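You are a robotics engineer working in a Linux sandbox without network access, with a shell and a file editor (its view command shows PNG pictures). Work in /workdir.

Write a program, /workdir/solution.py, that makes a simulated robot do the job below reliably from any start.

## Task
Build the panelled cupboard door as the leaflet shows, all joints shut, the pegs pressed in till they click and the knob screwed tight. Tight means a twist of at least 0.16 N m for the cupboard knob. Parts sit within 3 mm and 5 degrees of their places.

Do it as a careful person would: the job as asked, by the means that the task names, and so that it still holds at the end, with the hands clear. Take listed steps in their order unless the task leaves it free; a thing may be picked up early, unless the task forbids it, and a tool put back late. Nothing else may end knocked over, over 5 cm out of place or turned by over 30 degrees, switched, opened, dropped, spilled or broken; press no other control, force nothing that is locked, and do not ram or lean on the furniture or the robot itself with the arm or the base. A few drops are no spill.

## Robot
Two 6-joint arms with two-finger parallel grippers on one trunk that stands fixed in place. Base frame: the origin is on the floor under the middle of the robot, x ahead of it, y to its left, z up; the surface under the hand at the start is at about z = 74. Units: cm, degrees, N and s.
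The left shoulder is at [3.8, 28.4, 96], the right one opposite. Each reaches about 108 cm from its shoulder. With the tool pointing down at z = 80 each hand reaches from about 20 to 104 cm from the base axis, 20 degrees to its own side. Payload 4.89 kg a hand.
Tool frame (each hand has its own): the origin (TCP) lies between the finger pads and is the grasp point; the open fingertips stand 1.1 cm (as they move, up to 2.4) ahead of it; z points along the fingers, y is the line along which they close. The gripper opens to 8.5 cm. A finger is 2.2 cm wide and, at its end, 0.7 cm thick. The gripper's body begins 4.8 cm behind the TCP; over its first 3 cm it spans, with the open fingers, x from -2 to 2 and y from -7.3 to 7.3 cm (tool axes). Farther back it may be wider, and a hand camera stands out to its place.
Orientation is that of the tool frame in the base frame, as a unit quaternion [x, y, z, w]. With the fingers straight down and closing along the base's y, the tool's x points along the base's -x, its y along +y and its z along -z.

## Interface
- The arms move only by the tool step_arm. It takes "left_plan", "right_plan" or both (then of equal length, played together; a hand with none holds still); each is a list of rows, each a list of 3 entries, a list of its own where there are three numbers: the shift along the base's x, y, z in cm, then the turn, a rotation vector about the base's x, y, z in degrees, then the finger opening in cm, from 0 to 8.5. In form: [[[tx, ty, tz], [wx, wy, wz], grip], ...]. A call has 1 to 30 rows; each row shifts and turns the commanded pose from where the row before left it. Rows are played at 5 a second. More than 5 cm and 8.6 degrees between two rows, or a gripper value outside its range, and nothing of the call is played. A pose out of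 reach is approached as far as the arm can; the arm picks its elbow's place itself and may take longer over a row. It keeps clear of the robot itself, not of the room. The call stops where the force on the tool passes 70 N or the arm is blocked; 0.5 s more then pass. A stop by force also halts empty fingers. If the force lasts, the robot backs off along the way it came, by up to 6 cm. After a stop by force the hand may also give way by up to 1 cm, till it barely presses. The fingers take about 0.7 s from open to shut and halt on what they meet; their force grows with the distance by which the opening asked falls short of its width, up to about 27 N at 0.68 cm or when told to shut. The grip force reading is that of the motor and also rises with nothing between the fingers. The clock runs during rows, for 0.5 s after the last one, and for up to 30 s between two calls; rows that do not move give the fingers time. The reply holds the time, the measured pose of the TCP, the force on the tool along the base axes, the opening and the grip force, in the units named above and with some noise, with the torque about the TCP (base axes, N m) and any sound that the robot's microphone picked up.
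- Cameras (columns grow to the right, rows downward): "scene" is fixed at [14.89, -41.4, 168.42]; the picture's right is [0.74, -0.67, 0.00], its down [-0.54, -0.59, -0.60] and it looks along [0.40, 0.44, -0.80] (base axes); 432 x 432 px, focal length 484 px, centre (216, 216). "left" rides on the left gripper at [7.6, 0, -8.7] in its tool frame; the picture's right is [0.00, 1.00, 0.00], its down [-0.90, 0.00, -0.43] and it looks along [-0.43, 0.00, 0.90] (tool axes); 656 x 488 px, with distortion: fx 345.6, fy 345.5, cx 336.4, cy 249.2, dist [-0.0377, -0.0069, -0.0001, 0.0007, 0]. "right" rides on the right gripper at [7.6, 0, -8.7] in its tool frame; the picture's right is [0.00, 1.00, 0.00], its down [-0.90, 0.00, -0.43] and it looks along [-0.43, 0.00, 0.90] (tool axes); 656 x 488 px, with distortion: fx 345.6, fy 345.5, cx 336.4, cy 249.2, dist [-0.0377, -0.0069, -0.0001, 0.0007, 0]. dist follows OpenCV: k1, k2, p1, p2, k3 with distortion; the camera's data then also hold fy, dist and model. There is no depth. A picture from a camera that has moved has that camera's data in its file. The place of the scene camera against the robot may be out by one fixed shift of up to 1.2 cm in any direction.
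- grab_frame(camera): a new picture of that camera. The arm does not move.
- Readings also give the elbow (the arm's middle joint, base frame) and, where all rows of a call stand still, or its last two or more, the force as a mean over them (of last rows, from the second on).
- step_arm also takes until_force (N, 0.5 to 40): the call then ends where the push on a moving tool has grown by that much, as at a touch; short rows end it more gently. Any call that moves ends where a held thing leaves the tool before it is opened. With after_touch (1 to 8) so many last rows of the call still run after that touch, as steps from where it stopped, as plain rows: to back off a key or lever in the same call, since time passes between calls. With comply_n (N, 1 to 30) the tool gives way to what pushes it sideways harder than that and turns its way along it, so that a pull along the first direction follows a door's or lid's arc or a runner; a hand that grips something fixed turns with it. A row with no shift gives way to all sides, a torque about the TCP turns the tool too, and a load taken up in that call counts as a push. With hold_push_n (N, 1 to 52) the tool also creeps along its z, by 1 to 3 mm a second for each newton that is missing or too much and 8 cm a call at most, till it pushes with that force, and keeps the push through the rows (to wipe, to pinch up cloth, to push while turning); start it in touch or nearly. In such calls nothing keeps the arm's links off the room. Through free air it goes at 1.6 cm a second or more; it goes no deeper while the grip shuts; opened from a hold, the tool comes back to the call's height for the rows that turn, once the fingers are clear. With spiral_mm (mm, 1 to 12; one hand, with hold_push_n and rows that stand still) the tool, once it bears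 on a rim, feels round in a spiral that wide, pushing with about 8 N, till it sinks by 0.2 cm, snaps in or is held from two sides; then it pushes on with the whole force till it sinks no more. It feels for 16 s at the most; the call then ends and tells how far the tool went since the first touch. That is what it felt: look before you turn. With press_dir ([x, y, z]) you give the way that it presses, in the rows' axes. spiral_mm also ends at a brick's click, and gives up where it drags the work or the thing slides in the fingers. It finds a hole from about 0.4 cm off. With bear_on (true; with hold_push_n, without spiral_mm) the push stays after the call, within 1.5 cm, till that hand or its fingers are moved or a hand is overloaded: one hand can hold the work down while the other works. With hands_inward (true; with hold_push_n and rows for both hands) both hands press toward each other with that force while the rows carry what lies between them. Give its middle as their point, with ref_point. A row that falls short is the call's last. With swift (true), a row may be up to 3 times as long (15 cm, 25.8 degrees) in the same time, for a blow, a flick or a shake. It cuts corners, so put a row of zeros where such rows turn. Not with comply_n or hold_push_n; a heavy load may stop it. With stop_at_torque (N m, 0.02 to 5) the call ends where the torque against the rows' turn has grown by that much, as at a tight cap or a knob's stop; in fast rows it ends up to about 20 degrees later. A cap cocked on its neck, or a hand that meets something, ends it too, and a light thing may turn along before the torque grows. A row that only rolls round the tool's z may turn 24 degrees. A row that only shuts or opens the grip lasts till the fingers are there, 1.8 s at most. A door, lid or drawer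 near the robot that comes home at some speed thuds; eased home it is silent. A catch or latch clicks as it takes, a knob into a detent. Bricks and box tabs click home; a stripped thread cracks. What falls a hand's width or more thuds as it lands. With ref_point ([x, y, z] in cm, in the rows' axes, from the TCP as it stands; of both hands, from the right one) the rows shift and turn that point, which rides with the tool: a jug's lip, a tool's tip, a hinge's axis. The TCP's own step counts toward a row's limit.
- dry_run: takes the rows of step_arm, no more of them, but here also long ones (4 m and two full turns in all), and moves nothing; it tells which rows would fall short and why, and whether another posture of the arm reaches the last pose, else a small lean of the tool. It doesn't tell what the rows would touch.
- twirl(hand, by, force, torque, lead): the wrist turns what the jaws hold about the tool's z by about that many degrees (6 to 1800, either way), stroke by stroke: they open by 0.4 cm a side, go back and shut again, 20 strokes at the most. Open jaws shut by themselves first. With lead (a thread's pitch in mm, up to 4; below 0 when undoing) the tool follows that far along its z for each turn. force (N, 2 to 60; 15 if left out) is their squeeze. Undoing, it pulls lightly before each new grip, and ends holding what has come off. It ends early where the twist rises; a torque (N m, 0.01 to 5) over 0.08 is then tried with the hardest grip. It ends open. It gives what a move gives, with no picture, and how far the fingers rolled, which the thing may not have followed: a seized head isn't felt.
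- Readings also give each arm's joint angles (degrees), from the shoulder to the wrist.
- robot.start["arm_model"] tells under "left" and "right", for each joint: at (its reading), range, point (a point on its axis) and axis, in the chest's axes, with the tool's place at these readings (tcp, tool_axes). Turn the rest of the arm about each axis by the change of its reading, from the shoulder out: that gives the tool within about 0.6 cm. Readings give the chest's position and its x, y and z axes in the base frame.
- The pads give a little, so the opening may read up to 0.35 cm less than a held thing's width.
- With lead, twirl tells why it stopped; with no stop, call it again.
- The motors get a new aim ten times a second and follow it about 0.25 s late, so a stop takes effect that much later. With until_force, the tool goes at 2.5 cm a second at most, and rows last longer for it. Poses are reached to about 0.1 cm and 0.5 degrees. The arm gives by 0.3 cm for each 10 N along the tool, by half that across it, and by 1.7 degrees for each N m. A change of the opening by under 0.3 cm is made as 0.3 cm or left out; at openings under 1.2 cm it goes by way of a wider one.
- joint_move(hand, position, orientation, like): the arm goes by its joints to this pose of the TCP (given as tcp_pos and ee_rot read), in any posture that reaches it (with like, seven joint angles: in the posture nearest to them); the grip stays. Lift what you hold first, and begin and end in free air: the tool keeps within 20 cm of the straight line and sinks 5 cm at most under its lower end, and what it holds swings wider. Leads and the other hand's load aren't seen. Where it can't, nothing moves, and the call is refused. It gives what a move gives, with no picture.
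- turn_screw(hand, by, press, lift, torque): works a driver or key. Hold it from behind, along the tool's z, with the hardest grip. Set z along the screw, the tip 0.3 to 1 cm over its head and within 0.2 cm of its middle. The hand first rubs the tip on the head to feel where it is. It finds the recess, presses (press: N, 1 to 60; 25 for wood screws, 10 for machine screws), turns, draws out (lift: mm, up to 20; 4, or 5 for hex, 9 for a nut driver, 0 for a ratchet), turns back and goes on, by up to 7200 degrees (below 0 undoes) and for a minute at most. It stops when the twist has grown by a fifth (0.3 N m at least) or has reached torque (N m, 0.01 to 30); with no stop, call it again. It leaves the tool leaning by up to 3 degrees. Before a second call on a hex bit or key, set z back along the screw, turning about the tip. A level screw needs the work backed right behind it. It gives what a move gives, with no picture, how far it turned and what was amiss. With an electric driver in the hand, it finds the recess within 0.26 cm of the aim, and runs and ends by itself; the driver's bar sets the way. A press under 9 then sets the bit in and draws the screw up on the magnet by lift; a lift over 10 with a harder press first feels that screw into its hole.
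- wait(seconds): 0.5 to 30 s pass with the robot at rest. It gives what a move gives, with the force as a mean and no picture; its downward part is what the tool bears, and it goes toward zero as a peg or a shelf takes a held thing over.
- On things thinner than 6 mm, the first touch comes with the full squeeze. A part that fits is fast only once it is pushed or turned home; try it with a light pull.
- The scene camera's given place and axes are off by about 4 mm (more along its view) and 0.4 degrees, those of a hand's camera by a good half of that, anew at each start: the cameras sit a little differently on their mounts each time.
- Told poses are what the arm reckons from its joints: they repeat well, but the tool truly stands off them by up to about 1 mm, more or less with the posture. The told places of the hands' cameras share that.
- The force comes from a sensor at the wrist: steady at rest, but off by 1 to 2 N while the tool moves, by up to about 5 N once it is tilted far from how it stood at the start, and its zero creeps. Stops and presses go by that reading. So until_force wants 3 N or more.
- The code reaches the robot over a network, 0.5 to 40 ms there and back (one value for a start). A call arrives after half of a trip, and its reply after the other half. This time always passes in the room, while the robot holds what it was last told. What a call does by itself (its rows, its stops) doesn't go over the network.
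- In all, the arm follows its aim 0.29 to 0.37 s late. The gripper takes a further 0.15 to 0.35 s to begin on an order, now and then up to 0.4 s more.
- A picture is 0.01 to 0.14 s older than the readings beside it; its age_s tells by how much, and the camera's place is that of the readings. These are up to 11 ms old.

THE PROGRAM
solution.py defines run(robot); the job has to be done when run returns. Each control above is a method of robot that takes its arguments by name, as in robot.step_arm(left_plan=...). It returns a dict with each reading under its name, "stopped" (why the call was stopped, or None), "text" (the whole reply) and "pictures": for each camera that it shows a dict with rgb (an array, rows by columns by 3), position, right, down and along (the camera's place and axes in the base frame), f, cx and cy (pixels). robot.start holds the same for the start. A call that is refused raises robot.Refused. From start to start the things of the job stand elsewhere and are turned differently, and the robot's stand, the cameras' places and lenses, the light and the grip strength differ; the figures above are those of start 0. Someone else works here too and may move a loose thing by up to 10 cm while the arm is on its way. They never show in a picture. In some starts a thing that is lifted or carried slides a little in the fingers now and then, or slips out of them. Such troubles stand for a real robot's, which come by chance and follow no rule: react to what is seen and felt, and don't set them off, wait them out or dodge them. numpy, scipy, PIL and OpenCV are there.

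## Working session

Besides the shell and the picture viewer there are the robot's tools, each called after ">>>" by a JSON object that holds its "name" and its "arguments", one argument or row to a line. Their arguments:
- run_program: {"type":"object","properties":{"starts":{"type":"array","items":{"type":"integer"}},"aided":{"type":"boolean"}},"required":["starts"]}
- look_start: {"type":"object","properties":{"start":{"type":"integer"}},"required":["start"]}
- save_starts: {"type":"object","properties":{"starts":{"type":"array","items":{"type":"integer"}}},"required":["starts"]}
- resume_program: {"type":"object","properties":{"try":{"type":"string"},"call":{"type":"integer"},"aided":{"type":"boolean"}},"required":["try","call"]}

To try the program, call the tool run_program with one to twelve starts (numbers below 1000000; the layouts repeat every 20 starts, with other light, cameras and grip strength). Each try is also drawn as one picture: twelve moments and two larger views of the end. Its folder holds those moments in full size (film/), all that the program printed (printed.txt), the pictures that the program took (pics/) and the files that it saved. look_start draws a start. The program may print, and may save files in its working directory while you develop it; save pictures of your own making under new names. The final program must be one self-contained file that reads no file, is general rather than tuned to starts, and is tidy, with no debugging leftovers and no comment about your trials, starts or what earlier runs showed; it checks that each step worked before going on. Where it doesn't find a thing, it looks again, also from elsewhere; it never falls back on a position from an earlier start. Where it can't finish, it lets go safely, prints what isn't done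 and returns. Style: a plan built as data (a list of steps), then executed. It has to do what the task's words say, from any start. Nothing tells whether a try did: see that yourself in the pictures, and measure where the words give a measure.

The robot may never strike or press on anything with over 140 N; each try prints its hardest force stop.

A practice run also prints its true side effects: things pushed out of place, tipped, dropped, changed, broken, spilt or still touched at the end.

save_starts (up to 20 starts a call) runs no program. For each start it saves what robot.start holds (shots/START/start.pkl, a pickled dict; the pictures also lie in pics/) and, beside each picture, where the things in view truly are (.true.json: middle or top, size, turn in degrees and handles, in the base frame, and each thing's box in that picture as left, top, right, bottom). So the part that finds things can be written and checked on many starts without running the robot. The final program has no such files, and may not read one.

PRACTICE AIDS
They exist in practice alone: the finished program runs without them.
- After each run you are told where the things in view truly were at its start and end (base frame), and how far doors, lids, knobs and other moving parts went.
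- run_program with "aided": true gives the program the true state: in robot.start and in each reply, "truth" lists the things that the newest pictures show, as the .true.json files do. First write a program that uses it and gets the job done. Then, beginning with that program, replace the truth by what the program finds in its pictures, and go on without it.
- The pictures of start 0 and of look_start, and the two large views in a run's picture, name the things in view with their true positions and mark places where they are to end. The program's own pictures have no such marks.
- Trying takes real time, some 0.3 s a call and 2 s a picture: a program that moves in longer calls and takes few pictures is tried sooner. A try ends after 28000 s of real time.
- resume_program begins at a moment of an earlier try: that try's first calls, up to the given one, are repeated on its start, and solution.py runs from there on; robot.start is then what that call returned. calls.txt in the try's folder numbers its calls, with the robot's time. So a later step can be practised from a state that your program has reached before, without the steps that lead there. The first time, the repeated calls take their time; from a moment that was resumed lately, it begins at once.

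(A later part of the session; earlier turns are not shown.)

```bash
cd /workdir && ls && wc -l src/* && cat src/10_model.py src/20_view.py src/30_find.py
```

```text
build.sh
data
dev
devbuild.sh
pics
runs
shots
solution.py
src
start0
view
  133 src/10_model.py
   76 src/20_view.py
   81 src/30_find.py
  208 src/35_fit.py
  121 src/40_arm.py
  189 src/50_bench.py
  228 src/60_handling.py
  237 src/70_steps.py
   54 src/80_run.py
 1327 total
"""Builds the panelled cupboard door against the batten on the table.

Units are cm, degrees and N, in the base frame. A flat pose is (x, y, yaw). Every part has its long side
along its own x and its groove, if it has just one, on its own +y side.
"""
import functools
import itertools
import re
from dataclasses import dataclass, replace

import cv2
import numpy as np
from scipy.optimize import least_squares
from scipy.spatial import ConvexHull
from scipy.spatial.transform import Rotation

TABLE = 74.0
THICK = 2.7
HOVER = 6.5
RELEASE = .5
SIDE = {'left': 1, 'right': -1}
STILL = (0, 0, 0), (0, 0, 0)


@dataclass(frozen=True, eq=False)
class Kind:
    """The shape and look of a sort of thing, and the ways to hold it across its first box."""
    boxes: tuple                # concentric: half length, half width, bottom, top
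    holes: tuple = ()           # x, y, z, radius
    colour: tuple = (0, 0, 0)   # against the table's: log brightness, log red/green, log green/blue
    symmetry: int = 360         # the least turn that leaves it the same
    floors: tuple = (.5,)       # heights for the fingertips, the best first
    shifts: tuple = (0,)        # distances of the grip from the middle
    lean: int = 30              # the most that the tool may lean

    @property
    def half(self):
        return np.max(self.boxes, 0)[:2]

    @property
    def width(self):
        return 2 * self.boxes[0][1]


STILE = Kind(((15.5, 2.2, 0, THICK),), tuple((x, .7, THICK, .46) for x in (-12.5, 0, 12.5)), (.4, .23, .19),
             floors=(.5, 2), shifts=(0, 2, -2, 3.6, -3.6), lean=20)
RAIL = Kind(((6, 2, 0, THICK), (8.8, 1.2, .92, 1.78)), tuple((x, 0, 1.78, .515) for x in (-7.5, 7.5)), (.38, .24, .18),
            floors=(.5, 1.95), shifts=(0, 2, -2, 3.6, -3.6))
DARK_RAIL = replace(RAIL, colour=(.15, .23, .07), symmetry=180)
PANEL = Kind(((4.5, 2.75, 0, THICK), (6.7, 4.85, .95, 1.75)), (), (.7, .11, .22), 180, (1.95,), (0, 2, -2), 0)
BLOCK = Kind(((5.4, 3.6, 0, 2),), (), (.6, 0, .12), lean=0)
BATTEN = Kind(((17, .8, 0, 1.8),), tuple((x, 0, 1.8, .35) for x in (-14, 0, 14)), (.5, 0, .12))
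KNOB = Kind(((1.5, 1.5, 0, 3.2),), symmetry=15, floors=(1.5,), lean=35)
PEG = Kind(((.45, .45, .8, 5.1),), symmetry=15, floors=(3.5,), lean=35)
STUD = np.array([6.2, -.2, 3.8])
PEG_SPOTS = [(x, y, 0) for y in (1.8, -1.8) for x in (3.6, 0, -3.6)]


@dataclass(frozen=True)
class Slot:
    """A part's place in the door, and the length of the lane along which it slides there. The door's origin
    lies on the batten's face, and its x points away from the robot."""
    name: str
    part: str
    place: tuple
    lane: float


SLOTS = (Slot('hinge stile', 'hinge stile', (-2.2, 0, 90), 2.5),
         Slot('left rail', 'end rail', (-10.4, 12.5, 180), 4),
         Slot('right rail', 'end rail', (-10.4, -12.5, 0), 4),
         Slot('middle rail', 'dark rail', (-10.4, 0, 0), 4),
         Slot('left panel', 'panel', (-10.4, 6.25, 0), 16),
         Slot('right panel', 'panel', (-10.4, -6.25, 0), 16),
         Slot('knob stile', 'knob stile', (-18.6, 0, -90), 5.5))


@dataclass(eq=False)
class Thing:
    """Lies at its place on the table, or at that place on its base; the place is None while it is not known."""
    name: str
    kind: Kind
    place: tuple = None
    base: 'Thing' = None
    slot: Slot = None
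    groove_seen: bool = False

    @property
    def pose(self):
        if self.base is None:
            return self.place
        return None if self.base.pose is None else compose(self.base.pose, self.place)


class Trouble(Exception):
    """A step did not work; the text says what was seen or felt."""


# ---------------------------------------------------------------- plane geometry

def wrap(angle, period=360):
    return (angle + period / 2) % period - period / 2


def turn(yaw):
    c, s = np.cos(np.radians(yaw)), np.sin(np.radians(yaw))
    return np.array([[c, -s, 0], [s, c, 0], [0, 0, 1]])


def to_world(pose, points):
    """Points given against a flat pose on the table, in the base frame."""
    return np.asarray(points, float) @ turn(pose[2]).T + (pose[0], pose[1], TABLE)


def to_local(pose, points):
    return (np.asarray(points, float) - (pose[0], pose[1], TABLE)) @ turn(pose[2])


def compose(pose, offset):
    return np.append(to_world(pose, (offset[0], offset[1], 0))[:2], wrap(pose[2] + offset[2]))


def relative(pose, other):
    return np.append(to_local(pose, (other[0], other[1], 0))[:2], wrap(other[2] - pose[2]))


def corners(xs, ys, zs):
    return np.array(list(itertools.product(xs, ys, zs)), float)


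def fingertip(opening):
    """How far the fingertips stand ahead of the TCP."""
    return 2.4 - .956 * (5.69 - np.sqrt(5.715 ** 2 - (opening / 2 - .52) ** 2))


# ---------------------------------------------------------------- pictures

CAMERA_AT = np.array([7.6, 0, -8.7])
CAMERA_AXES = np.array([[0, 1, 0], [-.903, 0, -.43], [-.43, 0, .903]])


class View:
    """A hand camera's picture, with the pixels that the gripper hides marked."""

    def __init__(self, picture, opening, mount):
        self.rgb = picture['rgb'].astype(np.float32)
        self.told = np.array(picture['position']), np.array([picture[k] for k in ('right', 'down', 'along')])
        self.focal = np.array([picture['f'], picture.get('fy', picture['f'])])
        self.centre = np.array([picture['cx'], picture['cy']])
        self.dist = picture.get('dist', (0,) * 5)
        self.set_mount(mount)
        self.open_pixels = self.gripper_mask(opening, mount)
        self.red = cv2.GaussianBlur(self.rgb[..., 0] - .4 * self.rgb[..., 2], (0, 0), .8)
        self.log = np.log(cv2.GaussianBlur(self.rgb, (0, 0), .9) + 1)
        self.tint = None

    def set_mount(self, mount):
        """Corrects the told place by a shift and a rotation vector in the camera's own axes."""
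        position, axes = self.told
        self.position = position + mount[:3] @ axes
        self.axes = Rotation.from_rotvec(mount[3:], degrees=True).as_matrix().T @ axes

    def lens(self, rays):
        x, y = np.moveaxis(rays[..., :2] / np.maximum(rays[..., 2:], 1e-3), -1, 0)
        k1, k2, p1, p2, k3 = self.dist
        r2 = np.minimum(x * x + y * y, 2)
        scale = 1 + r2 * (k1 + r2 * (k2 + r2 * k3))
        bent = np.stack([x * scale + 2 * p1 * x * y + p2 * (r2 + 2 * x * x),
                         y * scale + 2 * p2 * x * y + p1 * (r2 + 2 * y * y)], -1)
        return np.clip(bent * self.focal + self.centre, -5000, 5000)

    def project(self, points):
        return self.lens((points - self.position) @ self.axes.T)

    def gripper_mask(self, opening, mount):
        mask = np.full(self.rgb.shape[:2], 1, np.uint8)
        half, tip = opening / 2, fingertip(opening)
        finger = corners((-1.3, 1.3), (half - .15, half + 1.4), (tip - 4.5, tip + .2))
        links = np.vstack([corners((-2, 2), (half - .2, half + 2.6), (tip - 3.9,)), corners((-2, 2), (1.2, 8), (-6.2,))])
        palm = corners((-2, 2), (0, 5), (-7.5, -5.3))
        for body, side in itertools.product((finger, links, palm), (1, -1)):
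            rays = (body * (1, side, 1) - CAMERA_AT) @ CAMERA_AXES.T - mount[:3]
            cv2.fillConvexPoly(mask, cv2.convexHull(self.lens(rays).astype(np.int32)), 0)
        mask[:2] = mask[-2:] = mask[:, :2] = mask[:, -2:] = 0
        return mask

    def sample(self, image, points):
        """The image's values at points in the room, and whether the picture shows them."""
        shape, count = points.shape[:-1], points.size // 3
        uv = np.zeros((count // 512 + 1, 512, 2), np.float32)
        uv.reshape(-1, 2)[:count] = self.project(points.reshape(-1, 3))
        values = cv2.remap(image, uv, None, cv2.INTER_LINEAR, borderMode=cv2.BORDER_REPLICATE)
        shown = cv2.remap(self.open_pixels, uv, None, cv2.INTER_NEAREST).ravel()[:count] > 0
        return values.reshape(-1, *image.shape[2:])[:count].reshape(shape + image.shape[2:]), shown.reshape(shape)

    def set_tint(self, bare_points):
        """Expresses the picture's colours against the table's, read at points that are mostly bare table."""
        red, green, blue = np.moveaxis(self.log, -1, 0)
        tint = np.dstack([self.log.mean(2), red - green, green - blue])
        values, shown = self.sample(tint, bare_points)
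        self.tint = tint - np.median(values[shown] if shown.sum() > 20 else tint[self.open_pixels > 0], 0)
        clipped = self.rgb[..., 0] > 245
        self.tint[clipped, 1] = np.maximum(self.tint[clipped, 1], self.tint[clipped, 2] / 2)

    def hide(self, points):
        """Marks what lies behind a convex thing as not shown."""
        ahead = points[(points - self.position) @ self.axes[2] > 2]
        if len(ahead) > 2:
            cv2.fillConvexPoly(self.open_pixels, cv2.convexHull(self.project(ahead).astype(np.int32)), 0)


def grid(xs, ys, z):
    x, y = np.meshgrid(xs, ys, indexing='ij')
    return np.dstack([x, y, np.full(x.shape, z)])


class Chart:
    """The views' colours on a level plane, seen from above: the median over the views that show a cell."""

    def __init__(self, views, bounds, height, cell=.4):
        self.cell = cell
        self.points = grid(np.arange(*bounds[0], cell), np.arange(*bounds[1], cell), TABLE + height)
        layers, shown = map(np.array, zip(*(view.sample(view.tint, self.points) for view in views)))
        layers = np.sort(np.where(shown[..., None], layers, 9), 0)
        count = shown.sum(0)[None, ..., None]
        self.tint = sum(np.take_along_axis(layers, np.maximum(count - k, 0) // 2, 0)[0] for k in (0, 1)) / 2
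        self.shown = shown.any(0).astype(np.float32)

    def like(self, colour, spread=(.28, .07, .07)):
        return np.exp(-.5 * (((self.tint - colour) / spread) ** 2).sum(-1)).astype(np.float32) * self.shown

    def match(self, kind, likeness, yaws=range(0, 180, 5), prior=0):
        """The pose at which the kind's outline best encloses alike cells and no more, and its score up to 1."""
        reach = int((np.hypot(*kind.half) + 1.6) / self.cell)
        steps = np.arange(-reach, reach + 1) * self.cell
        best = (-9, None)
        for yaw in yaws:
            distance = outside(kind, grid(steps, steps, 0) @ turn(yaw))
            means = []
            for kernel in (np.clip(.5 - distance / self.cell, 0, 1), (distance > .5) & (distance < 1.6)):
                kernel = (kernel / kernel.sum()).astype(np.float32)
                total, seen = (cv2.filter2D(layer, -1, kernel, borderType=cv2.BORDER_CONSTANT) for layer in (likeness, self.shown))
                means.append(total / np.maximum(seen, .6))
            score = means[0] - means[1] + prior
            peak = np.unravel_index(score.argmax(), score.shape)
            if score[peak] > best[0]:
                best = (float(score[peak]), np.append(self.points[peak][:2], yaw))
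        return best


def outside(kind, local):
    """How far points lie outside the kind's plan; negative inside."""
    x, y = abs(local[..., 0]), abs(local[..., 1])
    if kind is KNOB:
        return np.hypot(x, y) - kind.half[0]
    return np.min([np.maximum(x - box[0], y - box[1]) for box in kind.boxes], 0)


def find_batten(views):
    """The pale bar that runs across the table with the white leaflet right behind it."""
    chart = Chart(views, ((50, 115), (-50, 50)), 1.8, 1 / 3)
    white = ((chart.tint[..., 0] > .4) & (chart.tint[..., 1:].sum(-1) < 0)).astype(np.float32)
    backed = cv2.blur(np.roll(white, -12, 0) - np.roll(white, 6, 0), (100, 3))
    score, pose = chart.match(BATTEN, chart.like(BATTEN.colour, (.35, .07, .08)), range(84, 97, 2), .4 * backed)
    return pose if score > .4 else None


def find_table(views, batten):
    """The table top's bounds, ((front, back), (right, left)), measured outward from the batten."""
    chart = Chart(views, ((batten[0] - 50, batten[0] + 35), (batten[1] - 65, batten[1] + 65)), 0, .5)
    wooden = chart.tint[..., 1:].sum(-1) > .1
    bare = (chart.like((0, 0, 0), (.3, .04, .05)) - .35) * chart.shown * ~wooden
    x, y = chart.points[:, 0, 0] - batten[0], chart.points[0, :, 1] - batten[1]

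    def edge(profile, at, way):
        order = np.flatnonzero(at * way > 0)[::way]
        return at[order[np.cumsum(profile[order]).argmax()]]

    sides = [edge(bare[(x > -30) & (x < 15)].sum(0), y, way) for way in (-1, 1)]
    flanks = (y > sides[0]) & (y < sides[1]) & (abs(y) > 30)
    return np.array([[edge(bare[:, flanks].sum(1), x, way) for way in (-1, 1)], sides]) + batten[:2, None]


def find_leaflet(views, batten):
    """The corners of the wedge that the leaflet fills, from the white strip at its foot behind the batten."""
    chart = Chart(views, ((batten[0] + 3.5, batten[0] + 5.5), (batten[1] - 45, batten[1] + 45)), 2, .5)
    white = ((chart.tint[..., 0] > .4) * chart.shown).mean(0)
    middle = chart.points[0, np.convolve(white, np.ones(84), 'same').argmax(), 1]
    profile = ((1, 0), (3, 2), (20.5, 27), (22, 27), (22, 0))
    return np.array([(batten[0] + x, middle + y, TABLE + z) for x, z in profile for y in (-22, 22)])
```

```bash
cd /workdir && cat src/35_fit.py src/40_arm.py
```

```text
BLOOM = .035  # how far beyond its true place a bright edge shows


def outline(kind):
    """Points on the kind's level edges, and at each the way in which the picture should turn darker."""
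    points, ways = [], []
    for *half, bottom, top in kind.boxes:
        for axis, sign, z in itertools.product((0, 1), (1, -1), (bottom, top)):
            run = half[1 - axis] - .3
            way = np.eye(3)[axis] * sign
            for along in np.linspace(-run, run, int(run * 4) + 2):
                points.append(way * half[axis] + np.eye(3)[1 - axis] * along + (0, 0, z))
                ways.append(way)
    for *centre, radius in kind.holes:
        for way in (turn(angle)[:, 0] for angle in range(0, 360, 20)):
            points.append(centre + way * radius)
            ways.append(-way)
    return np.array(points), np.array(ways)


def covered(points, eye, things):
    """Which points lie in or behind one of the things, given as (kind, pose)."""
    hidden = np.zeros(len(points), bool)
    for kind, pose in things:
        start = to_local(pose, points)
        ray = to_local(pose, eye) - start + 1e-9
        for x, y, bottom, top in kind.boxes:
            cuts = (np.array([(-x, -y, bottom - .01), (x, y, top + .01)])[:, None] - start) / ray
            hidden |= np.maximum(cuts.min(0).max(1), 0) < cuts.max(0).min(1)
    return hidden


class Edges:
    """How sharply one view turns darker across a part's expected edges, where no other part lies before or behind."""

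    def __init__(self, view, kind, pose, others, span):
        self.view = view
        local, ways = outline(kind)
        local = local + ways * BLOOM
        points, across = to_world(pose, local), ways @ turn(pose[2]).T
        self.pixel = np.linalg.norm(points.mean(0) - view.position) / view.focal[0]
        self.steps = np.arange(-int(span / self.pixel) * 2 - 8, int(span / self.pixel) * 2 + 9) * self.pixel / 2
        values, shown = view.sample(view.red, points[:, None] + across[:, None] * self.steps[:, None])
        beside = points + across * .15 + np.outer(local[:, 2] > 0, (0, 0, .03))
        sight = beside - view.position
        depth = np.minimum(np.where((sight * across).sum(1) < 0, .3, 1.05), local[:, 2])
        backdrop = beside - sight * (depth / sight[:, 2])[:, None]
        keep = (shown[:, abs(self.steps) < 3 * self.pixel].all(1) & ~covered(beside, view.position, [(kind, pose)])
                & ~covered(backdrop, view.position, others))
        drop = -np.gradient(values, axis=1) * 2 / (values + 15)
        self.strength = (np.tanh(np.maximum(drop, 0) / .15) * shown)[keep]
        self.local, self.ways, self.points, self.across = local[keep], ways[keep], points[keep], across[keep]

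    def score(self, moves):
        """The summed strength for each small move (dx, dy, dyaw) of the part in its own axes."""
        lever = np.radians(self.local[:, 0] * self.ways[:, 1] - self.local[:, 1] * self.ways[:, 0])
        shift = moves @ np.column_stack([self.ways[:, :2], lever]).T
        index = np.clip(np.rint((shift - self.steps[0]) * 2 / self.pixel), 0, len(self.steps) - 1).astype(int)
        return self.strength[np.arange(len(self.local)), index].sum(1)

    def lock(self):
        """Notes where in the picture the nearest real edge runs, and how clear it is."""
        near = self.strength * np.exp(-.5 * (self.steps / self.pixel / 2.5) ** 2)
        peak = self.steps[near.argmax(1)]
        mass = (self.strength * (abs(self.steps - peak[:, None]) < 2.1 * self.pixel)) ** 3 + 1e-12
        shift = mass @ self.steps / mass.sum(1)
        self.weight = near.max(1)
        self.found = self.view.project(self.points + self.across * shift[:, None])
        tangent = self.view.project(self.points + np.cross(self.across, (0, 0, .05))) - self.view.project(self.points)
        self.normal = tangent[:, ::-1] * (1, -1) / np.linalg.norm(tangent, axis=1, keepdims=True)

    def misfit(self, pose):
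        """In pixels, for each point."""
        return ((self.view.project(to_world(pose, self.local)) - self.found) * self.normal).sum(1)

    def cost(self, pose):
        return np.arctan(self.misfit(pose) / 1.4) * self.weight


def edges_in(views, kind, pose, others, span):
    return [e for e in (Edges(view, kind, pose, others, span) for view in views) if len(e.local) > 12]


def fit(kind, pose, views, others=(), span=.8):
    """Refines a pose by the part's edges. Gives it with the share of the shown edge points that agree: the
    lesser of that on its long sides and that on its ends and holes."""
    edges = edges_in(views, kind, pose, others, 2 * span)
    if not edges:
        return pose, 0
    steps = np.linspace(-span, span, 17)
    moves = corners(steps, steps, np.degrees(steps[::2] / np.hypot(*kind.half)))
    pose = compose(pose, moves[sum(e.score(moves) for e in edges).argmax()])
    for _ in range(3):
        edges = edges_in(views, kind, pose, others, 0)
        if not edges:
            return pose, 0
        for e in edges:
            e.lock()
        start = pose
        pose = least_squares(lambda p: np.concatenate([e.cost(p) for e in edges] + [(p - start) * .5]), start).x
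    agrees = np.concatenate([(abs(e.misfit(pose)) < 1.7) & (e.weight > .2) for e in edges])
    on_side = np.concatenate([abs(e.ways[:, 1]) == 1 for e in edges])
    return pose, min(agrees[group].sum() / (group.sum() + 4) for group in (on_side, ~on_side))


def calibrate(views, things):
    """The camera's true mount, from views of resting things with the wrist turned all round; None where
    the views do not agree on it."""
    mount, poses = np.zeros(6), np.array([pose for _, pose in things])

    def cost(values, soft):
        for view in views:
            view.set_mount(values[:6])
        now = values[6:].reshape(-1, 3)
        errors = [e.misfit(now[i]) * e.weight / 3 if soft else e.cost(now[i]) for i, e in edges]
        return np.concatenate(errors + [values[:6] * 3, (now - poses).ravel() * .1])

    for first in (True, False, False):
        edges, agreeing = [], set()
        for (i, (kind, _)), view in itertools.product(enumerate(things), views):
            others = things[:i] + things[i + 1:]
            pose, share = fit(kind, poses[i], [view], others, .9 if first else .2)
            for e in edges_in([view], kind, pose, others, 0):
                if share > .45 and len(e.local) > 60:
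                    e.lock()
                    edges.append((i, e))
                    if np.linalg.norm((pose - poses[i])[:2]) < .08:
                        agreeing.add(view)
        values = least_squares(cost, np.append(mount, poses), args=(first,)).x
        cost(values, first)
        mount, poses = values[:6], values[6:].reshape(-1, 3)
    return mount if len(agreeing) >= .7 * len(views) else None


KNOB_PROFILE = np.array([(1.1, 3.2), (1.47, 2.8), (1.35, 1.6), (.9, 0)])  # radius, height


def knob_scores(views, places):
    """For each place, how evenly a standing knob shows there: two sharp rings, an outline darker than the table
    and a greyer top."""
    ways = np.array([turn(angle)[:, 0] for angle in range(0, 360, 24)])
    total, count = np.zeros((2, len(places), len(ways)))
    for view in views:
        light = np.minimum(view.tint[..., 0], .5)
        warmth = np.minimum(cv2.GaussianBlur(view.tint[..., 1] + view.tint[..., 2], (0, 0), 1.5), .05)
        seen = np.flatnonzero(view.sample(light, places + (0, 0, 2.8))[1])

        def drop(image, first, second):
            return view.sample(image, first)[0] - view.sample(image, second)[0]

        for chunk in np.array_split(seen, len(seen) // 9000 + 1):
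            feet, rays = places[chunk, None], places[chunk] - view.position
            slope = rays @ ways.T / (-rays[:, 2:] - 2.8)
            widest = KNOB_PROFILE[(KNOB_PROFILE[:, 0] + slope[..., None] * KNOB_PROFILE[:, 1]).argmax(-1)]
            rim = feet + ways * widest[..., :1] + widest[..., 1:] * (0, 0, 1)
            pixel = ways * np.linalg.norm(rays, axis=1)[:, None, None] / view.focal[0]
            rings = [feet + ways * radius + (0, 0, height) for radius, height in KNOB_PROFILE[:2]]
            signs = [np.linalg.norm(drop(view.log, ring + pixel, ring - pixel), axis=-1) for ring in rings]
            signs += [drop(light, rim + ways * .3, rim - ways * .15), drop(warmth, rim + ways * .7, feet + ways * .8 + (0, 0, 3))]
            shown = view.sample(light, rim + ways * .3)[1]
            total[chunk] += np.tanh(np.array(signs) / .15).mean(0) * shown
            count[chunk] += shown
    scores = total / (count + .3)
    return scores.mean(1) - scores.std(1) / 2


def find_knob(views, bounds, things):
    """The best place for the knob within bounds and clear of the things, and its score up to 1."""
    for cell in (.25, .05):
        places = grid(np.arange(*bounds[0], cell), np.arange(*bounds[1], cell), TABLE).reshape(-1, 3)
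        for kind, pose in things:
            places = places[outside(kind, to_local(pose, places)) > 1]
        if not len(places):
            return 0, None
        scores = knob_scores(views, places)
        best = places[scores.argmax(), :2]
        bounds = best[:, None] + (-.4, .4)
    return scores.max(), np.append(best, 0)


def groove_depth(view, pose, side, others):
    """How much darker the middle of a rail's side is than its upper lip; None where the view does not show it."""
    lip, slot = (to_world(pose, corners(np.linspace(-5, 5, 15), (2 * side,), zs)).reshape(15, -1, 3)
                 for zs in ((2, 2.2), (1.2, 1.4, 1.6)))
    light = np.log(view.rgb[..., 0] + 5)
    (upper, _), (lower, shown) = view.sample(light, lip), view.sample(light, slot)
    shown = shown.all(1) & ~covered(slot[:, 0] + turn(pose[2])[:, 1] * side * .1, view.position, others)
    return np.median((upper.mean(1) - lower.mean(1))[shown]) if shown.sum() > 5 else None


def paleness(views, pose):
    """Lower for the dark rail than for the end rails."""
    points = to_world(pose, corners(np.linspace(-5, 5, 11), (-1, 0, 1), (THICK,)))
    tints = np.vstack([values[shown] for values, shown in (view.sample(view.tint, points) for view in views)])
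    return np.median(tints, 0) @ (.3, -.3, 1)


def brassiness(views, pose):
    """How much yellower a stile is at the stud's place than beside it."""
    levels = []
    for view in views:
        points = to_world(pose, [(STUD[0] + x, STUD[1], THICK + .6) for x in (0, -2, 2)])
        yellow, shown = view.sample(view.tint[..., 2] - view.tint[..., 1], points)
        if shown.all():
            levels.append(yellow[0] - yellow[1:].mean())
    return np.mean(levels or [0])


# ---------------------------------------------------------------- the arms
# A tool pose is (x, y, z, yaw, lean). At yaw 0 the camera is on the robot's side of the fingers; a lean tips
# the fingers away from the camera, about the line along which they close.

def rotation(tool):
    c, s = np.cos(np.radians(tool[4])), np.sin(np.radians(tool[4]))
    return turn(tool[3]) @ np.array([[-c, 0, s], [0, 1, 0], [-s, 0, -c]])


def raised(tool, height):
    return tool + (0, 0, height, 0, 0)


@functools.lru_cache(None)
def hand_spheres(opening):
    """Spheres (x, y, z, radius) in the tool frame that outline the fingers, their links, the camera and the body."""
    parts = [corners(np.linspace(-1.1, 1.1, 5), np.outer((1, -1), (opening / 2, opening / 2 + thick)).ravel(),
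                     (fingertip(opening) - depth,))
             for depth, thick in ((0, .75), (.7, .98), (1.4, 1.23), (2.2, 1.5), (3, 2.1), (3.9, 2.7))]
    parts += [corners((-2, 0, 2), np.linspace(-7.3, 7.3, 15), (-4.8,)),
              corners(np.linspace(4, 11, 7), np.linspace(-3, 3, 6), (-7,)), corners((11,), (-3, 0, 3), (-10, -13))]
    return np.vstack([np.pad(np.vstack(parts), ((0, 0), (0, 1))), [(0, 0, z, 4.5) for z in (-12, -16, -20)]])


class Posture:
    """How an arm stands at a tool pose: its stretch from the shoulder, its last joint's roll and its wrist."""

    def __init__(self, side, tool):
        axes, shoulder = rotation(tool), np.array([6, 42 * side, 96])
        wrist = tool[:3] - 24.2 * axes[:, 2]
        x, y, _ = wrist - shoulder
        heading = np.degrees(np.arctan2(y, x) + side * np.arcsin(13.4 / max(np.hypot(x, y), 14)))
        ahead, across, _ = turn(heading).T
        link = np.cross(axes[:, 2], across)
        knuckle = wrist - 10 * link / np.linalg.norm(link)
        self.stretch = np.hypot((knuckle - shoulder) @ ahead, knuckle[2] - shoulder[2])
        self.roll = np.degrees(np.arctan2(-link @ axes[:, 1], -link @ axes[:, 0]))
        self.yaw = heading + self.roll + wrap(tool[3] - heading - self.roll)
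        self.spheres = np.column_stack([[wrist, knuckle, knuckle + 13.4 * side * across], [6] * 3])
        self.possible = self.stretch < 81 and abs(self.roll) < 168 and side * tool[1] > -36


class Arm:
    def __init__(self, robot, name):
        self.robot, self.name, self.side = robot, name, SIDE[name]
        self.reply = robot.start
        self.opening = 8.5
        self.mount = np.zeros(6)
        self.clicks = 0
        self.rest = np.array([50, 52 * self.side, 104, 0, 0])

    def reading(self, name):
        return self.reply[f'{self.name}_{name}']

    @property
    def axes(self):
        return Rotation.from_quat(self.reading('ee_rot')).as_matrix()

    @property
    def tool(self):
        _, closing, pointing = self.axes.T
        yaw = np.degrees(np.arctan2(-closing[0], closing[1]))
        return np.array([*self.reading('tcp_pos'), yaw, np.degrees(np.arctan2(pointing @ turn(yaw)[:, 0], -pointing[2]))])

    def call(self, control, **arguments):
        """Runs a control of the robot and gives the reason for which it stopped, if any."""
        try:
            self.reply = getattr(self.robot, control)(**arguments)
        except self.robot.Refused as refusal:
            raise Trouble(f'the robot refused {control}: {refusal}')
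        self.clicks += bool(re.search('snap|click', str(self.reply.get('heard'))))
        return self.reply['stopped']

    def play(self, rows, **options):
        """Plays rows of (shift, turn). Tells whether they ended at the force that until_force asks for."""
        plan = [[list(map(float, shift)), list(map(float, twist)), float(self.opening)] for shift, twist in rows]
        for first in range(0, len(plan), 30):
            stopped = self.call('step_arm', **{f'{self.name}_plan': plan[first:first + 30]}, **options)
            if stopped and 'as much as was asked' in stopped:
                return True
            if stopped:
                raise Trouble(stopped)
        return False

    def line(self, start, goal, pace):
        """Tool poses a row apart from start to goal, turning the way round that the wrist allows."""
        start, goal = (np.array([*tool[:3], Posture(self.side, tool).yaw, tool[4]]) for tool in (start, goal))
        count = max(np.linalg.norm((goal - start)[:3]) / pace, np.linalg.norm((goal - start)[3:]) / 7.5)
        return np.linspace(start, goal, int(count) + 2)

    def rows(self, goal, pace):
        line = self.line(self.tool, goal, pace)
        axes = Rotation.from_matrix([self.axes] + [rotation(tool) for tool in line[1:]])
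        return list(zip(np.diff(line[:, :3], axis=0), (axes[1:] * axes[:-1].inv()).as_rotvec(degrees=True)))

    def move(self, goal, within=.5):
        """Goes straight to a tool pose through free air, and corrects what is left over."""
        for _ in range(3):
            self.play(self.rows(goal, 4 if self.opening else 3) + [STILL])
            miss = np.linalg.norm((self.tool - goal)[:3])
            if miss < within:
                return
        if miss > .5:
            raise Trouble(f'the {self.name} hand stays {miss:.1f} cm short of its aim')

    def touch(self, goal, force, pace=.5):
        """Feels its way toward a tool pose. Tells whether it met something."""
        return self.play(self.rows(goal, pace), until_force=force)

    def jaws(self, opening):
        self.opening = opening
        self.play([STILL])

    def holds(self, width):
        return -.45 < self.reading('opening') - width < .3

    def view(self):
        picture = self.robot.grab_frame(camera=self.name)['pictures'][self.name]
        return View(picture, self.reading('opening'), self.mount)
```

```bash
cd /workdir && cat src/50_bench.py src/60_handling.py
```

```text
# ---------------------------------------------------------------- what is known of the table

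@dataclass(frozen=True)
class Grip:
    """A way to hold a thing: by which arm, where along it and how deep, how turned and how wide opened for it."""
    arm: Arm
    kind: Kind
    shift: float
    flip: float
    lean: float
    floor: float
    slack: float

    @property
    def opening(self):
        return self.kind.width + self.slack

    def tool(self, pose):
        c, s = np.cos(np.radians(self.lean)), np.sin(np.radians(self.lean))
        tip = fingertip(self.kind.width)
        x, y, yaw = compose(compose(pose, (self.shift, 0, self.flip)), ((.6 - tip) * s, 0, 0))
        return np.array([x, y, TABLE + self.floor + tip * c + 1.1 * abs(s), yaw, self.lean])


def rim(kind):
    """Points round a kind's plan, at the height of its foot."""
    return np.unique(outline(kind)[0][::3] * (1, 1, 0), axis=0) + (0, 0, kind.boxes[0][2])


def alike(kind, pose):
    return [pose + (0, 0, angle) for angle in range(0, 360, kind.symmetry)]


class Bench:
    """The things on the table, and the room that they leave."""

    def __init__(self, robot):
        self.arms = [Arm(robot, name) for name in SIDE]
        self.active = self.arms[0]
        self.hinge, self.knob_stile = Thing('hinge stile', STILE), Thing('knob stile', STILE)
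        self.batten, self.block, self.knob = Thing('batten', BATTEN), Thing('peg block', BLOCK), Thing('knob', KNOB)
        self.things = [self.batten, self.hinge, self.knob_stile, Thing('panel', PANEL), Thing('panel', PANEL), self.block,
                       Thing('dark rail', DARK_RAIL), Thing('end rail', RAIL), Thing('end rail', RAIL), self.knob]
        self.pegs = [Thing('peg', PEG, base=self.block, place=spot) for spot in PEG_SPOTS]
        self.table = self.leaflet = self.site = self.held = self.inspector = None
        self.surveys = self.block_yaw = 0
        self.done = set()

    @property
    def door(self):
        return compose(self.hinge.pose, (0, -2.2, -90)) if self.hinge.slot else self.site

    def loose(self):
        return [thing for thing in self.things if not (thing.slot or thing.base or thing in (self.batten, self.block))]

    def built(self):
        return [thing for thing in self.things if thing.slot]

    def lag(self, part, slot):
        """A part's pose against its slot, in the door's axes; the yaw as far as the part's symmetry tells."""
        off = relative(self.door, part.pose) - slot.place
        return np.append(off[:2], wrap(off[2], part.kind.symmetry))

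    def solids(self, *skip):
        return [(thing.kind, thing.pose) for thing in self.things + self.pegs if thing.pose is not None and thing not in skip]

    def clearance(self, spheres, solids):
        points = spheres[:, :3]
        gaps = [self.table[0, 1] + 3 - points[:, 0], (points @ self.leaflet.equations[:, :3].T + self.leaflet.equations[:, 3]).max(1)]
        for kind, pose in solids:
            local = abs(to_local(pose, points))
            gaps += [(local - (x, y, top)).max(1) for x, y, _, top in kind.boxes]
        return (np.min(gaps, 0) - spheres[:, 3]).min()

    def room(self, arm, tool, opening, solids, load=()):
        """The least gap between the hand at a tool pose and all else; far below 0 where the arm cannot stand so."""
        posture = Posture(arm.side, tool)
        if not posture.possible:
            return -np.inf
        spheres = np.vstack([hand_spheres(opening), *load])
        spheres[:, :3] = spheres[:, :3] @ rotation(tool).T + tool[:3]
        return self.clearance(np.vstack([spheres, posture.spheres]), solids)

    def strain(self, arm, tool, opening, solids):
        """How awkward a tool pose is; infinite where it cannot be taken."""
        above = Posture(arm.side, raised(tool, HOVER))
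        gap = self.room(arm, tool, opening, solids) if above.possible else -1
        if gap < .05:
            return np.inf
        return (6 * max(.8 - gap, 0) + max(above.stretch - 77, 0) + max(-arm.side * tool[1], 0) / 10
                + abs(above.roll) / 90 + max(tool[4] - 15, 0) / 5)

    def choose_grip(self, thing, start, goals, level=0, **limits):
        """The easiest grip that takes a thing from the start to one of the goals, which are given as (cost, pose)
        and lie a level above the table. Gives it with the poses at which it takes and leaves the thing, or None.
        Limits override those of the thing's kind."""
        kind, solids = replace(thing.kind, **limits), self.solids(thing)
        ends = [[(cost, pose) for cost, place in end for pose in alike(kind, place)] for end in ([(0, start)], goals)]
        options = itertools.product(self.arms, kind.shifts, (0, 180) if kind.symmetry == 360 else (0,),
                                    range(-kind.lean, kind.lean + 1, 5), kind.floors, (1.6, .8, RELEASE))
        grips = [Grip(arm, kind, *option) for arm, *option in options]

        def fuss(grip):
            return (abs(grip.lean) / 4 + abs(grip.shift) / 2 + 3 * (grip.floor - kind.floors[0]) + 1.5 / grip.slack ** 2
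                    + 1.5 * (grip.arm is not self.active))

        best = np.inf, None
        for grip in sorted(grips, key=fuss):
            total, chosen = fuss(grip), []
            for end, height, opening in zip(ends, (0, level), (grip.opening, kind.width + RELEASE)):
                least, where = best[0] - total, None
                for cost, pose in end:
                    if cost < least:
                        cost += self.strain(grip.arm, raised(grip.tool(pose), height), opening, solids)
                        if cost < least:
                            least, where = cost, pose
                if where is None:
                    break
                total += least
                chosen.append(where)
            else:
                best = total, (grip, *chosen)
        return best[1]

    def vantage(self, arm, pose, aim):
        """A clear tool pose, turned like the flat pose, that has it at the aim in the tool frame; None if there is none."""
        for lean in (0, 10, 20, -10):
            tool = np.array([*to_world(pose, (0, 0, 2)), pose[2], lean])
            tool[:3] -= rotation(tool) @ aim
            if self.room(arm, tool, 8.5, self.solids()) > 1:
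                return tool

    def route(self, arm, goal, load):
        """Waypoints to a tool pose: straight, else by way of a height, else also backing off from the leaflet."""
        if self.leaflet is None:
            return [goal]
        up, over = (np.maximum(tool, (0, -999, TABLE + 12, -999, -999)) for tool in (arm.tool, goal))
        backs = [np.minimum(tool, (self.batten.pose[0] - 22, 999, 999, 999, 999)) for tool in (up, over)]
        solids = self.solids()

        def gap(way):
            return min(1.2, *(self.room(arm, tool, arm.opening, solids, load)
                              for a, b in zip([arm.tool] + way, way) for tool in arm.line(a, b, 2)[1:]))

        return max([[goal], [up, over, goal], [up, *backs, over, goal]], key=gap)

    def lane(self, slot, part, margin):
        """The box that a part sweeps on its way into a slot, as (kind, pose)."""
        x, y = abs(turn(slot.place[2])[:2, :2]) @ part.kind.half
        return Kind(((x + slot.lane / 2 + margin, y + margin, 0, THICK),)), compose(self.door, (slot.place[0] - slot.lane / 2, slot.place[1], 0))

    def in_the_way(self, slot, part):
        box, pose = self.lane(slot, part, 2)
        return [thing for thing in self.loose()
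                if thing is not part and outside(box, to_local(pose, to_world(thing.pose, rim(thing.kind)))).min() < 0]

    def free_spots(self, thing, near):
        """Places for a thing off the door's ground and clear of all else, as (cost, pose), the best first."""
        cells = grid(*(np.arange(low, high, .5) for low, high in self.table), TABLE)
        ground = Kind(((17.5, 18, 0, 0),)), compose(self.door, (-17.5, 0, 0))
        low, high = self.leaflet.min_bound[:2], self.leaflet.max_bound[:2]
        gaps = [outside(kind, to_local(pose, cells)) for kind, pose in self.solids(thing) + [ground]]
        gaps += [np.maximum(low - cells[..., :2], cells[..., :2] - high).max(-1) - 2,
                 np.minimum(cells[..., :2] - self.table[:, 0], self.table[:, 1] - cells[..., :2]).min(-1)]
        gaps = np.min(gaps, 0)
        centres = np.argwhere(gaps[::3, ::3] > thing.kind.half[1]) * 3
        spots = []
        for yaw in range(0, min(thing.kind.symmetry, 180), 15):
            index = np.rint(centres[:, None] + (rim(thing.kind) @ turn(yaw).T)[:, :2] * 2).astype(int)
            gap = gaps[tuple(np.clip(index, 0, np.array(gaps.shape) - 1).T)].min(0)
            places = cells[tuple(centres.T)][:, :2]
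            costs = np.linalg.norm(places - near[:2], axis=1) / 8 + 2 * np.maximum(3 - gap, 0) + np.maximum(places[:, 0] - 75, 0) / 3
            spots += [(costs[i], np.append(places[i], yaw + flip)) for i in np.argsort(costs + 99 * (gap < 1))[:25:3]
                      for flip in range(0, thing.kind.symmetry, 180) if gap[i] >= 1]
        return sorted(spots, key=lambda spot: spot[0])[:60]

    def choose_site(self):
        """Where along the batten to build: by the hinge stile if it lies there, and clear of the peg block."""
        face = compose(self.batten.pose, (0, .8, -90))
        lying = relative(face, self.hinge.pose)

        def cost(shift):
            x, y, _ = to_local(compose(face, (0, shift, 0)), to_world(self.block.pose, rim(BLOCK))).T
            gap = np.min([np.maximum(-27 - x, abs(y) - 15.5), np.maximum(-33.5 - x, abs(y) - 11.2)])
            return 10 * max(3 - gap, 0) + abs(shift - lying[1] * (lying[0] > -8)) / 2 + abs(shift) / 4

        self.site = compose(face, (0, min(np.arange(-4.5, 4.6, .1), key=cost), 0))


# ---------------------------------------------------------------- looking and handling

class Workshop(Bench):
    """Looks at the things and moves them, one arm at a time while the other rests."""

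    def travel(self, arm, goal, opening=None):
        if arm is not self.active:
            self.travel(self.active, self.active.rest)
            self.active = arm
        if opening is not None:
            arm.opening = opening
        load = []
        if self.held:
            thing, grip, pose = self.held
            tool = grip.tool(pose)
            load = [np.pad((to_world(pose, rim(thing.kind)) - tool[:3]) @ rotation(tool), ((0, 0), (0, 1)))]
        for tool in self.route(arm, goal, load):
            if np.abs(wrap(tool - arm.tool)).max() > .6:
                arm.move(tool)
        if opening is not None and abs(arm.reading('opening') - opening) > .3:
            arm.jaws(opening)
        if self.held and not arm.holds(self.held[0].kind.width):
            raise Trouble(f'the {self.held[0].name} has left the fingers')

    def view(self, arm):
        view = arm.view()
        if self.table is None:
            view.set_tint(grid(np.arange(58, 86), np.arange(-40, 41), TABLE))
            return view
        bare = grid(*(np.arange(low, high) for low, high in self.table), TABLE).reshape(-1, 3)
        bare = bare[((bare < self.leaflet.min_bound) | (bare > self.leaflet.max_bound)).any(1)]
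        view.set_tint(bare[~covered(bare, view.position, self.solids())])
        return view

    def measure(self, thing, views):
        """Where the views show a thing that is near its last place; None if they do not."""
        if thing.kind is KNOB:
            score, pose = find_knob(views, thing.pose[:2, None] + (-1.5, 1.5), [])
            return pose if score > (.28 if len(views) == 1 else .47) else None
        pose, share = fit(thing.kind, thing.pose, views, self.solids(thing))
        return pose if share > .3 else None

    def locate(self, arm, thing, views=None):
        """Updates a thing's place from a new picture, or from the given ones."""
        views = views or [self.view(arm)]
        pose = self.measure(thing, views)
        if pose is None:
            raise Trouble(f'the {thing.name} is not seen where it lay')
        thing.place = pose
        return views[0]

    def survey(self):
        """Looks over the whole table, each time from other places, and finds all that is not where it lay."""
        sway = np.array([(0, 0, 0, 0, 0), (-3, 4, -2, 10, 0), (1, -4, -4, -10, 0)][self.surveys % 3])
        self.surveys += 1
        self.inspector = None
        views = []
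        for arm in sorted(self.arms, key=lambda arm: arm is not self.active):
            for x, y, z, lean in ((56, 11, 114, -10), (74, 11, 112, 0), (74, 42, 112, 0), (56, 42, 114, -10)):
                self.travel(arm, sway + (x, 4 + y * arm.side, z, 0, lean), 8.5)
                views.append(self.view(arm))
        if self.site is None:
            self.find_fixtures(views)
        for view in views:
            view.hide(self.leaflet.points)
        for thing in self.things[1:]:
            if thing.place is not None and thing.base is None:
                thing.place = self.measure(thing, views)
        for kind, height, mark in ((STILE, 2.7, brassiness), (PANEL, 2, None), (BLOCK, 2, None), (RAIL, 2.4, paleness)):
            lost = [thing for thing in self.things if thing.place is None and thing.kind.boxes == kind.boxes]
            if lost:
                self.find_parts(views, lost, height, mark)
        if self.knob.place is None:
            score, pose = find_knob(views, self.table + (1, -1), self.solids())
            if score < .47:
                raise Trouble('the knob is not found')
            self.knob.place = pose

    def find_fixtures(self, views):
        batten = find_batten(views)
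        if batten is None:
            raise Trouble('the batten is not found')
        self.batten.place = fit(BATTEN, batten, views)[0]
        self.table, self.leaflet = find_table(views, batten), ConvexHull(find_leaflet(views, batten))

    def find_parts(self, views, lost, height, mark):
        """Finds parts of one shape, and tells them apart by a mark that rises from the first to the last."""
        kind = lost[-1].kind
        chart = Chart(views, self.table + (-2, 2), height)
        likeness = np.max([chart.like(thing.kind.colour) for thing in lost], 0)
        solids, poses = self.solids(), []
        for thing in lost:
            for taken, pose in solids:
                likeness *= outside(taken, to_local(pose, chart.points)) > .5
            score, pose = chart.match(kind, likeness, prior=-1. * (chart.points[..., 0] > self.table[0, 1] - 1.5))
            pose, share = max((fit(kind, pose + (0, 0, flip), views, solids) for flip in (0, 180)), key=lambda found: found[1])
            if score < .2 or share < .25:
                raise Trouble(f'a {thing.name} is not found')
            poses.append(pose)
            solids.append((kind, pose))
        if kind is BLOCK:
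            poses[0][2] = self.block_yaw = self.block_yaw + wrap(poses[0][2] - self.block_yaw, 180)
        for thing, pose in zip(lost, sorted(poses, key=lambda pose: mark(views, pose)) if mark else poses):
            thing.place, thing.groove_seen = pose, False

    def unseat(self, part):
        """Notes that a part no longer sits in the door."""
        self.done.discard(part.slot.name)
        part.slot = None
        if part is self.knob_stile:
            for inner in self.built():
                inner.place, inner.base = inner.pose, None

    def find_groove(self, rail):
        """Looks at an end rail's sides, and turns its pose so that the groove is on its +y side."""
        depths = {}
        for side, arm in itertools.product((1, -1), sorted(self.arms, key=lambda arm: -arm.side * rail.pose[1])):
            tool = self.vantage(arm, rail.pose - (0, 0, 90 * side), (-3.5, 0, 7))
            if tool is None or side in depths or max(depths.values(), default=0) > .3:
                continue
            self.travel(arm, tool, 0)
            depth = groove_depth(self.locate(arm, rail), rail.pose, side, self.solids(rail))
            if depth is not None:
                depths[side] = depth
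        if sum(side * (depth - .17) for side, depth in depths.items()) < 0:
            rail.place = rail.place + (0, 0, 180)
        rail.groove_seen = len(depths) == 2 or max(depths.values(), default=0) > .3

    def inspect(self, arm):
        """Looks at the door from above. Parts that are seen off their places count as not built in."""
        tool = self.vantage(arm, compose(self.door, (-12, 0, 0)), (1.9, 0, 19))
        if tool is None:
            raise Trouble('the door cannot be looked at from above')
        self.travel(arm, tool, 8.5)
        views = [self.view(arm)]
        for part in self.built():
            if part.base is None:
                self.locate(arm, part, views)
        self.inspector = arm
        for part in self.built():
            if (abs(self.lag(part, part.slot)) > (.3, .6, 4)).any():
                self.unseat(part)
        if self.built() == [self.hinge] and (abs(relative(self.site, self.door)) > (.5, 3, 2)).any():
            self.unseat(self.hinge)

    def grasp(self, thing, grip, pose):
        """Closes the fingers on a thing. The pose is the thing's own or, where it is symmetric, one alike."""
        arm, turned = grip.arm, relative(thing.pose, pose)
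        self.travel(arm, raised(grip.tool(pose), HOVER), 8.5)
        self.locate(arm, thing.base or thing)
        pose = compose(thing.pose, turned)
        arm.opening = grip.opening
        arm.move(raised(grip.tool(pose), HOVER - 1.5), .08)
        if arm.touch(grip.tool(pose), 6):
            raise Trouble(f'the fingers met something on their way down to the {thing.name}')
        self.held = thing, grip, None
        arm.jaws(0)
        if not arm.holds(thing.kind.width):
            raise Trouble(f'the fingers shut to {arm.reading("opening")} cm, which is not the {thing.name}')
        return pose

    def lift(self, thing, grip, pose):
        pose = self.grasp(thing, grip, pose)
        self.held = thing, grip, pose
        thing.place = thing.base = None
        grip.arm.move(raised(grip.tool(pose), HOVER))

    def lower(self, pose):
        """Lowers the held thing at a pose till it rests. Gives how far above the table's level that is."""
        _, grip, _ = self.held
        tool = grip.tool(pose)
        self.travel(grip.arm, raised(tool, HOVER))
        grip.arm.touch(raised(tool, 1), 5)
        for force in (4, 12):
            grip.arm.touch(raised(tool, -.8), force, .2)
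            if grip.arm.tool[2] - tool[2] < 1:
                break
        return grip.arm.tool[2] - tool[2]

    def let_go(self):
        (thing, grip, _), self.held = self.held, None
        grip.arm.jaws(max(grip.arm.reading('opening'), thing.kind.width + RELEASE))
        grip.arm.move(raised(grip.arm.tool, HOVER))

    def carry(self, thing, grip, start, goal):
        self.lift(thing, grip, start)
        if self.lower(goal) > 1:
            raise Trouble(f'something lies where the {thing.name} was to be set down')
        thing.place = goal
        self.let_go()
        self.locate(grip.arm, thing)

    def park(self, thing, onward=None, **limits):
        """Moves a thing off the door's ground; with an onward pose, to where one grip can take it on to that."""
        spots = self.free_spots(thing, thing.pose if onward is None else onward)
        if onward is not None:
            spots = list(itertools.islice((spot for spot in spots if self.choose_grip(thing, spot[1], [(0, onward)], **limits)), 16))
        choice = self.choose_grip(thing, thing.pose, spots)
        if choice is None:
            raise Trouble(f'there is no way to move the {thing.name} aside')
        self.carry(thing, *choice)

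    def way_to(self, thing, goal, **limits):
        """A grip that takes a thing to the goal, if need be after moving it or its nearest neighbour."""
        if not self.choose_grip(thing, thing.pose, [(0, thing.pose)]):
            others = [other for other in self.loose() if other is not thing]
            if others:
                self.park(min(others, key=lambda other: outside(other.kind, to_local(other.pose, to_world(thing.pose, rim(thing.kind)))).min()))
        if not self.choose_grip(thing, thing.pose, [(0, goal)], **limits):
            self.park(thing, goal, **limits)
        choice = self.choose_grip(thing, thing.pose, [(0, goal)], **limits)
        if choice is None:
            raise Trouble(f'no grip takes the {thing.name} to its place')
        return choice

    def secure(self):
        """Puts back what is still held, lets go and lifts the hand."""
        arm = self.active
        if self.held:
            thing, _, pose = self.held
            if pose is not None and arm.holds(thing.kind.width):
                arm.move(raised(arm.tool, max(TABLE + 12 - arm.tool[2], 0)))
                self.lower(pose)
                thing.place = pose
            self.let_go()
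        arm.move(raised(arm.tool, max(TABLE + 12 - arm.tool[2], 0)))
```

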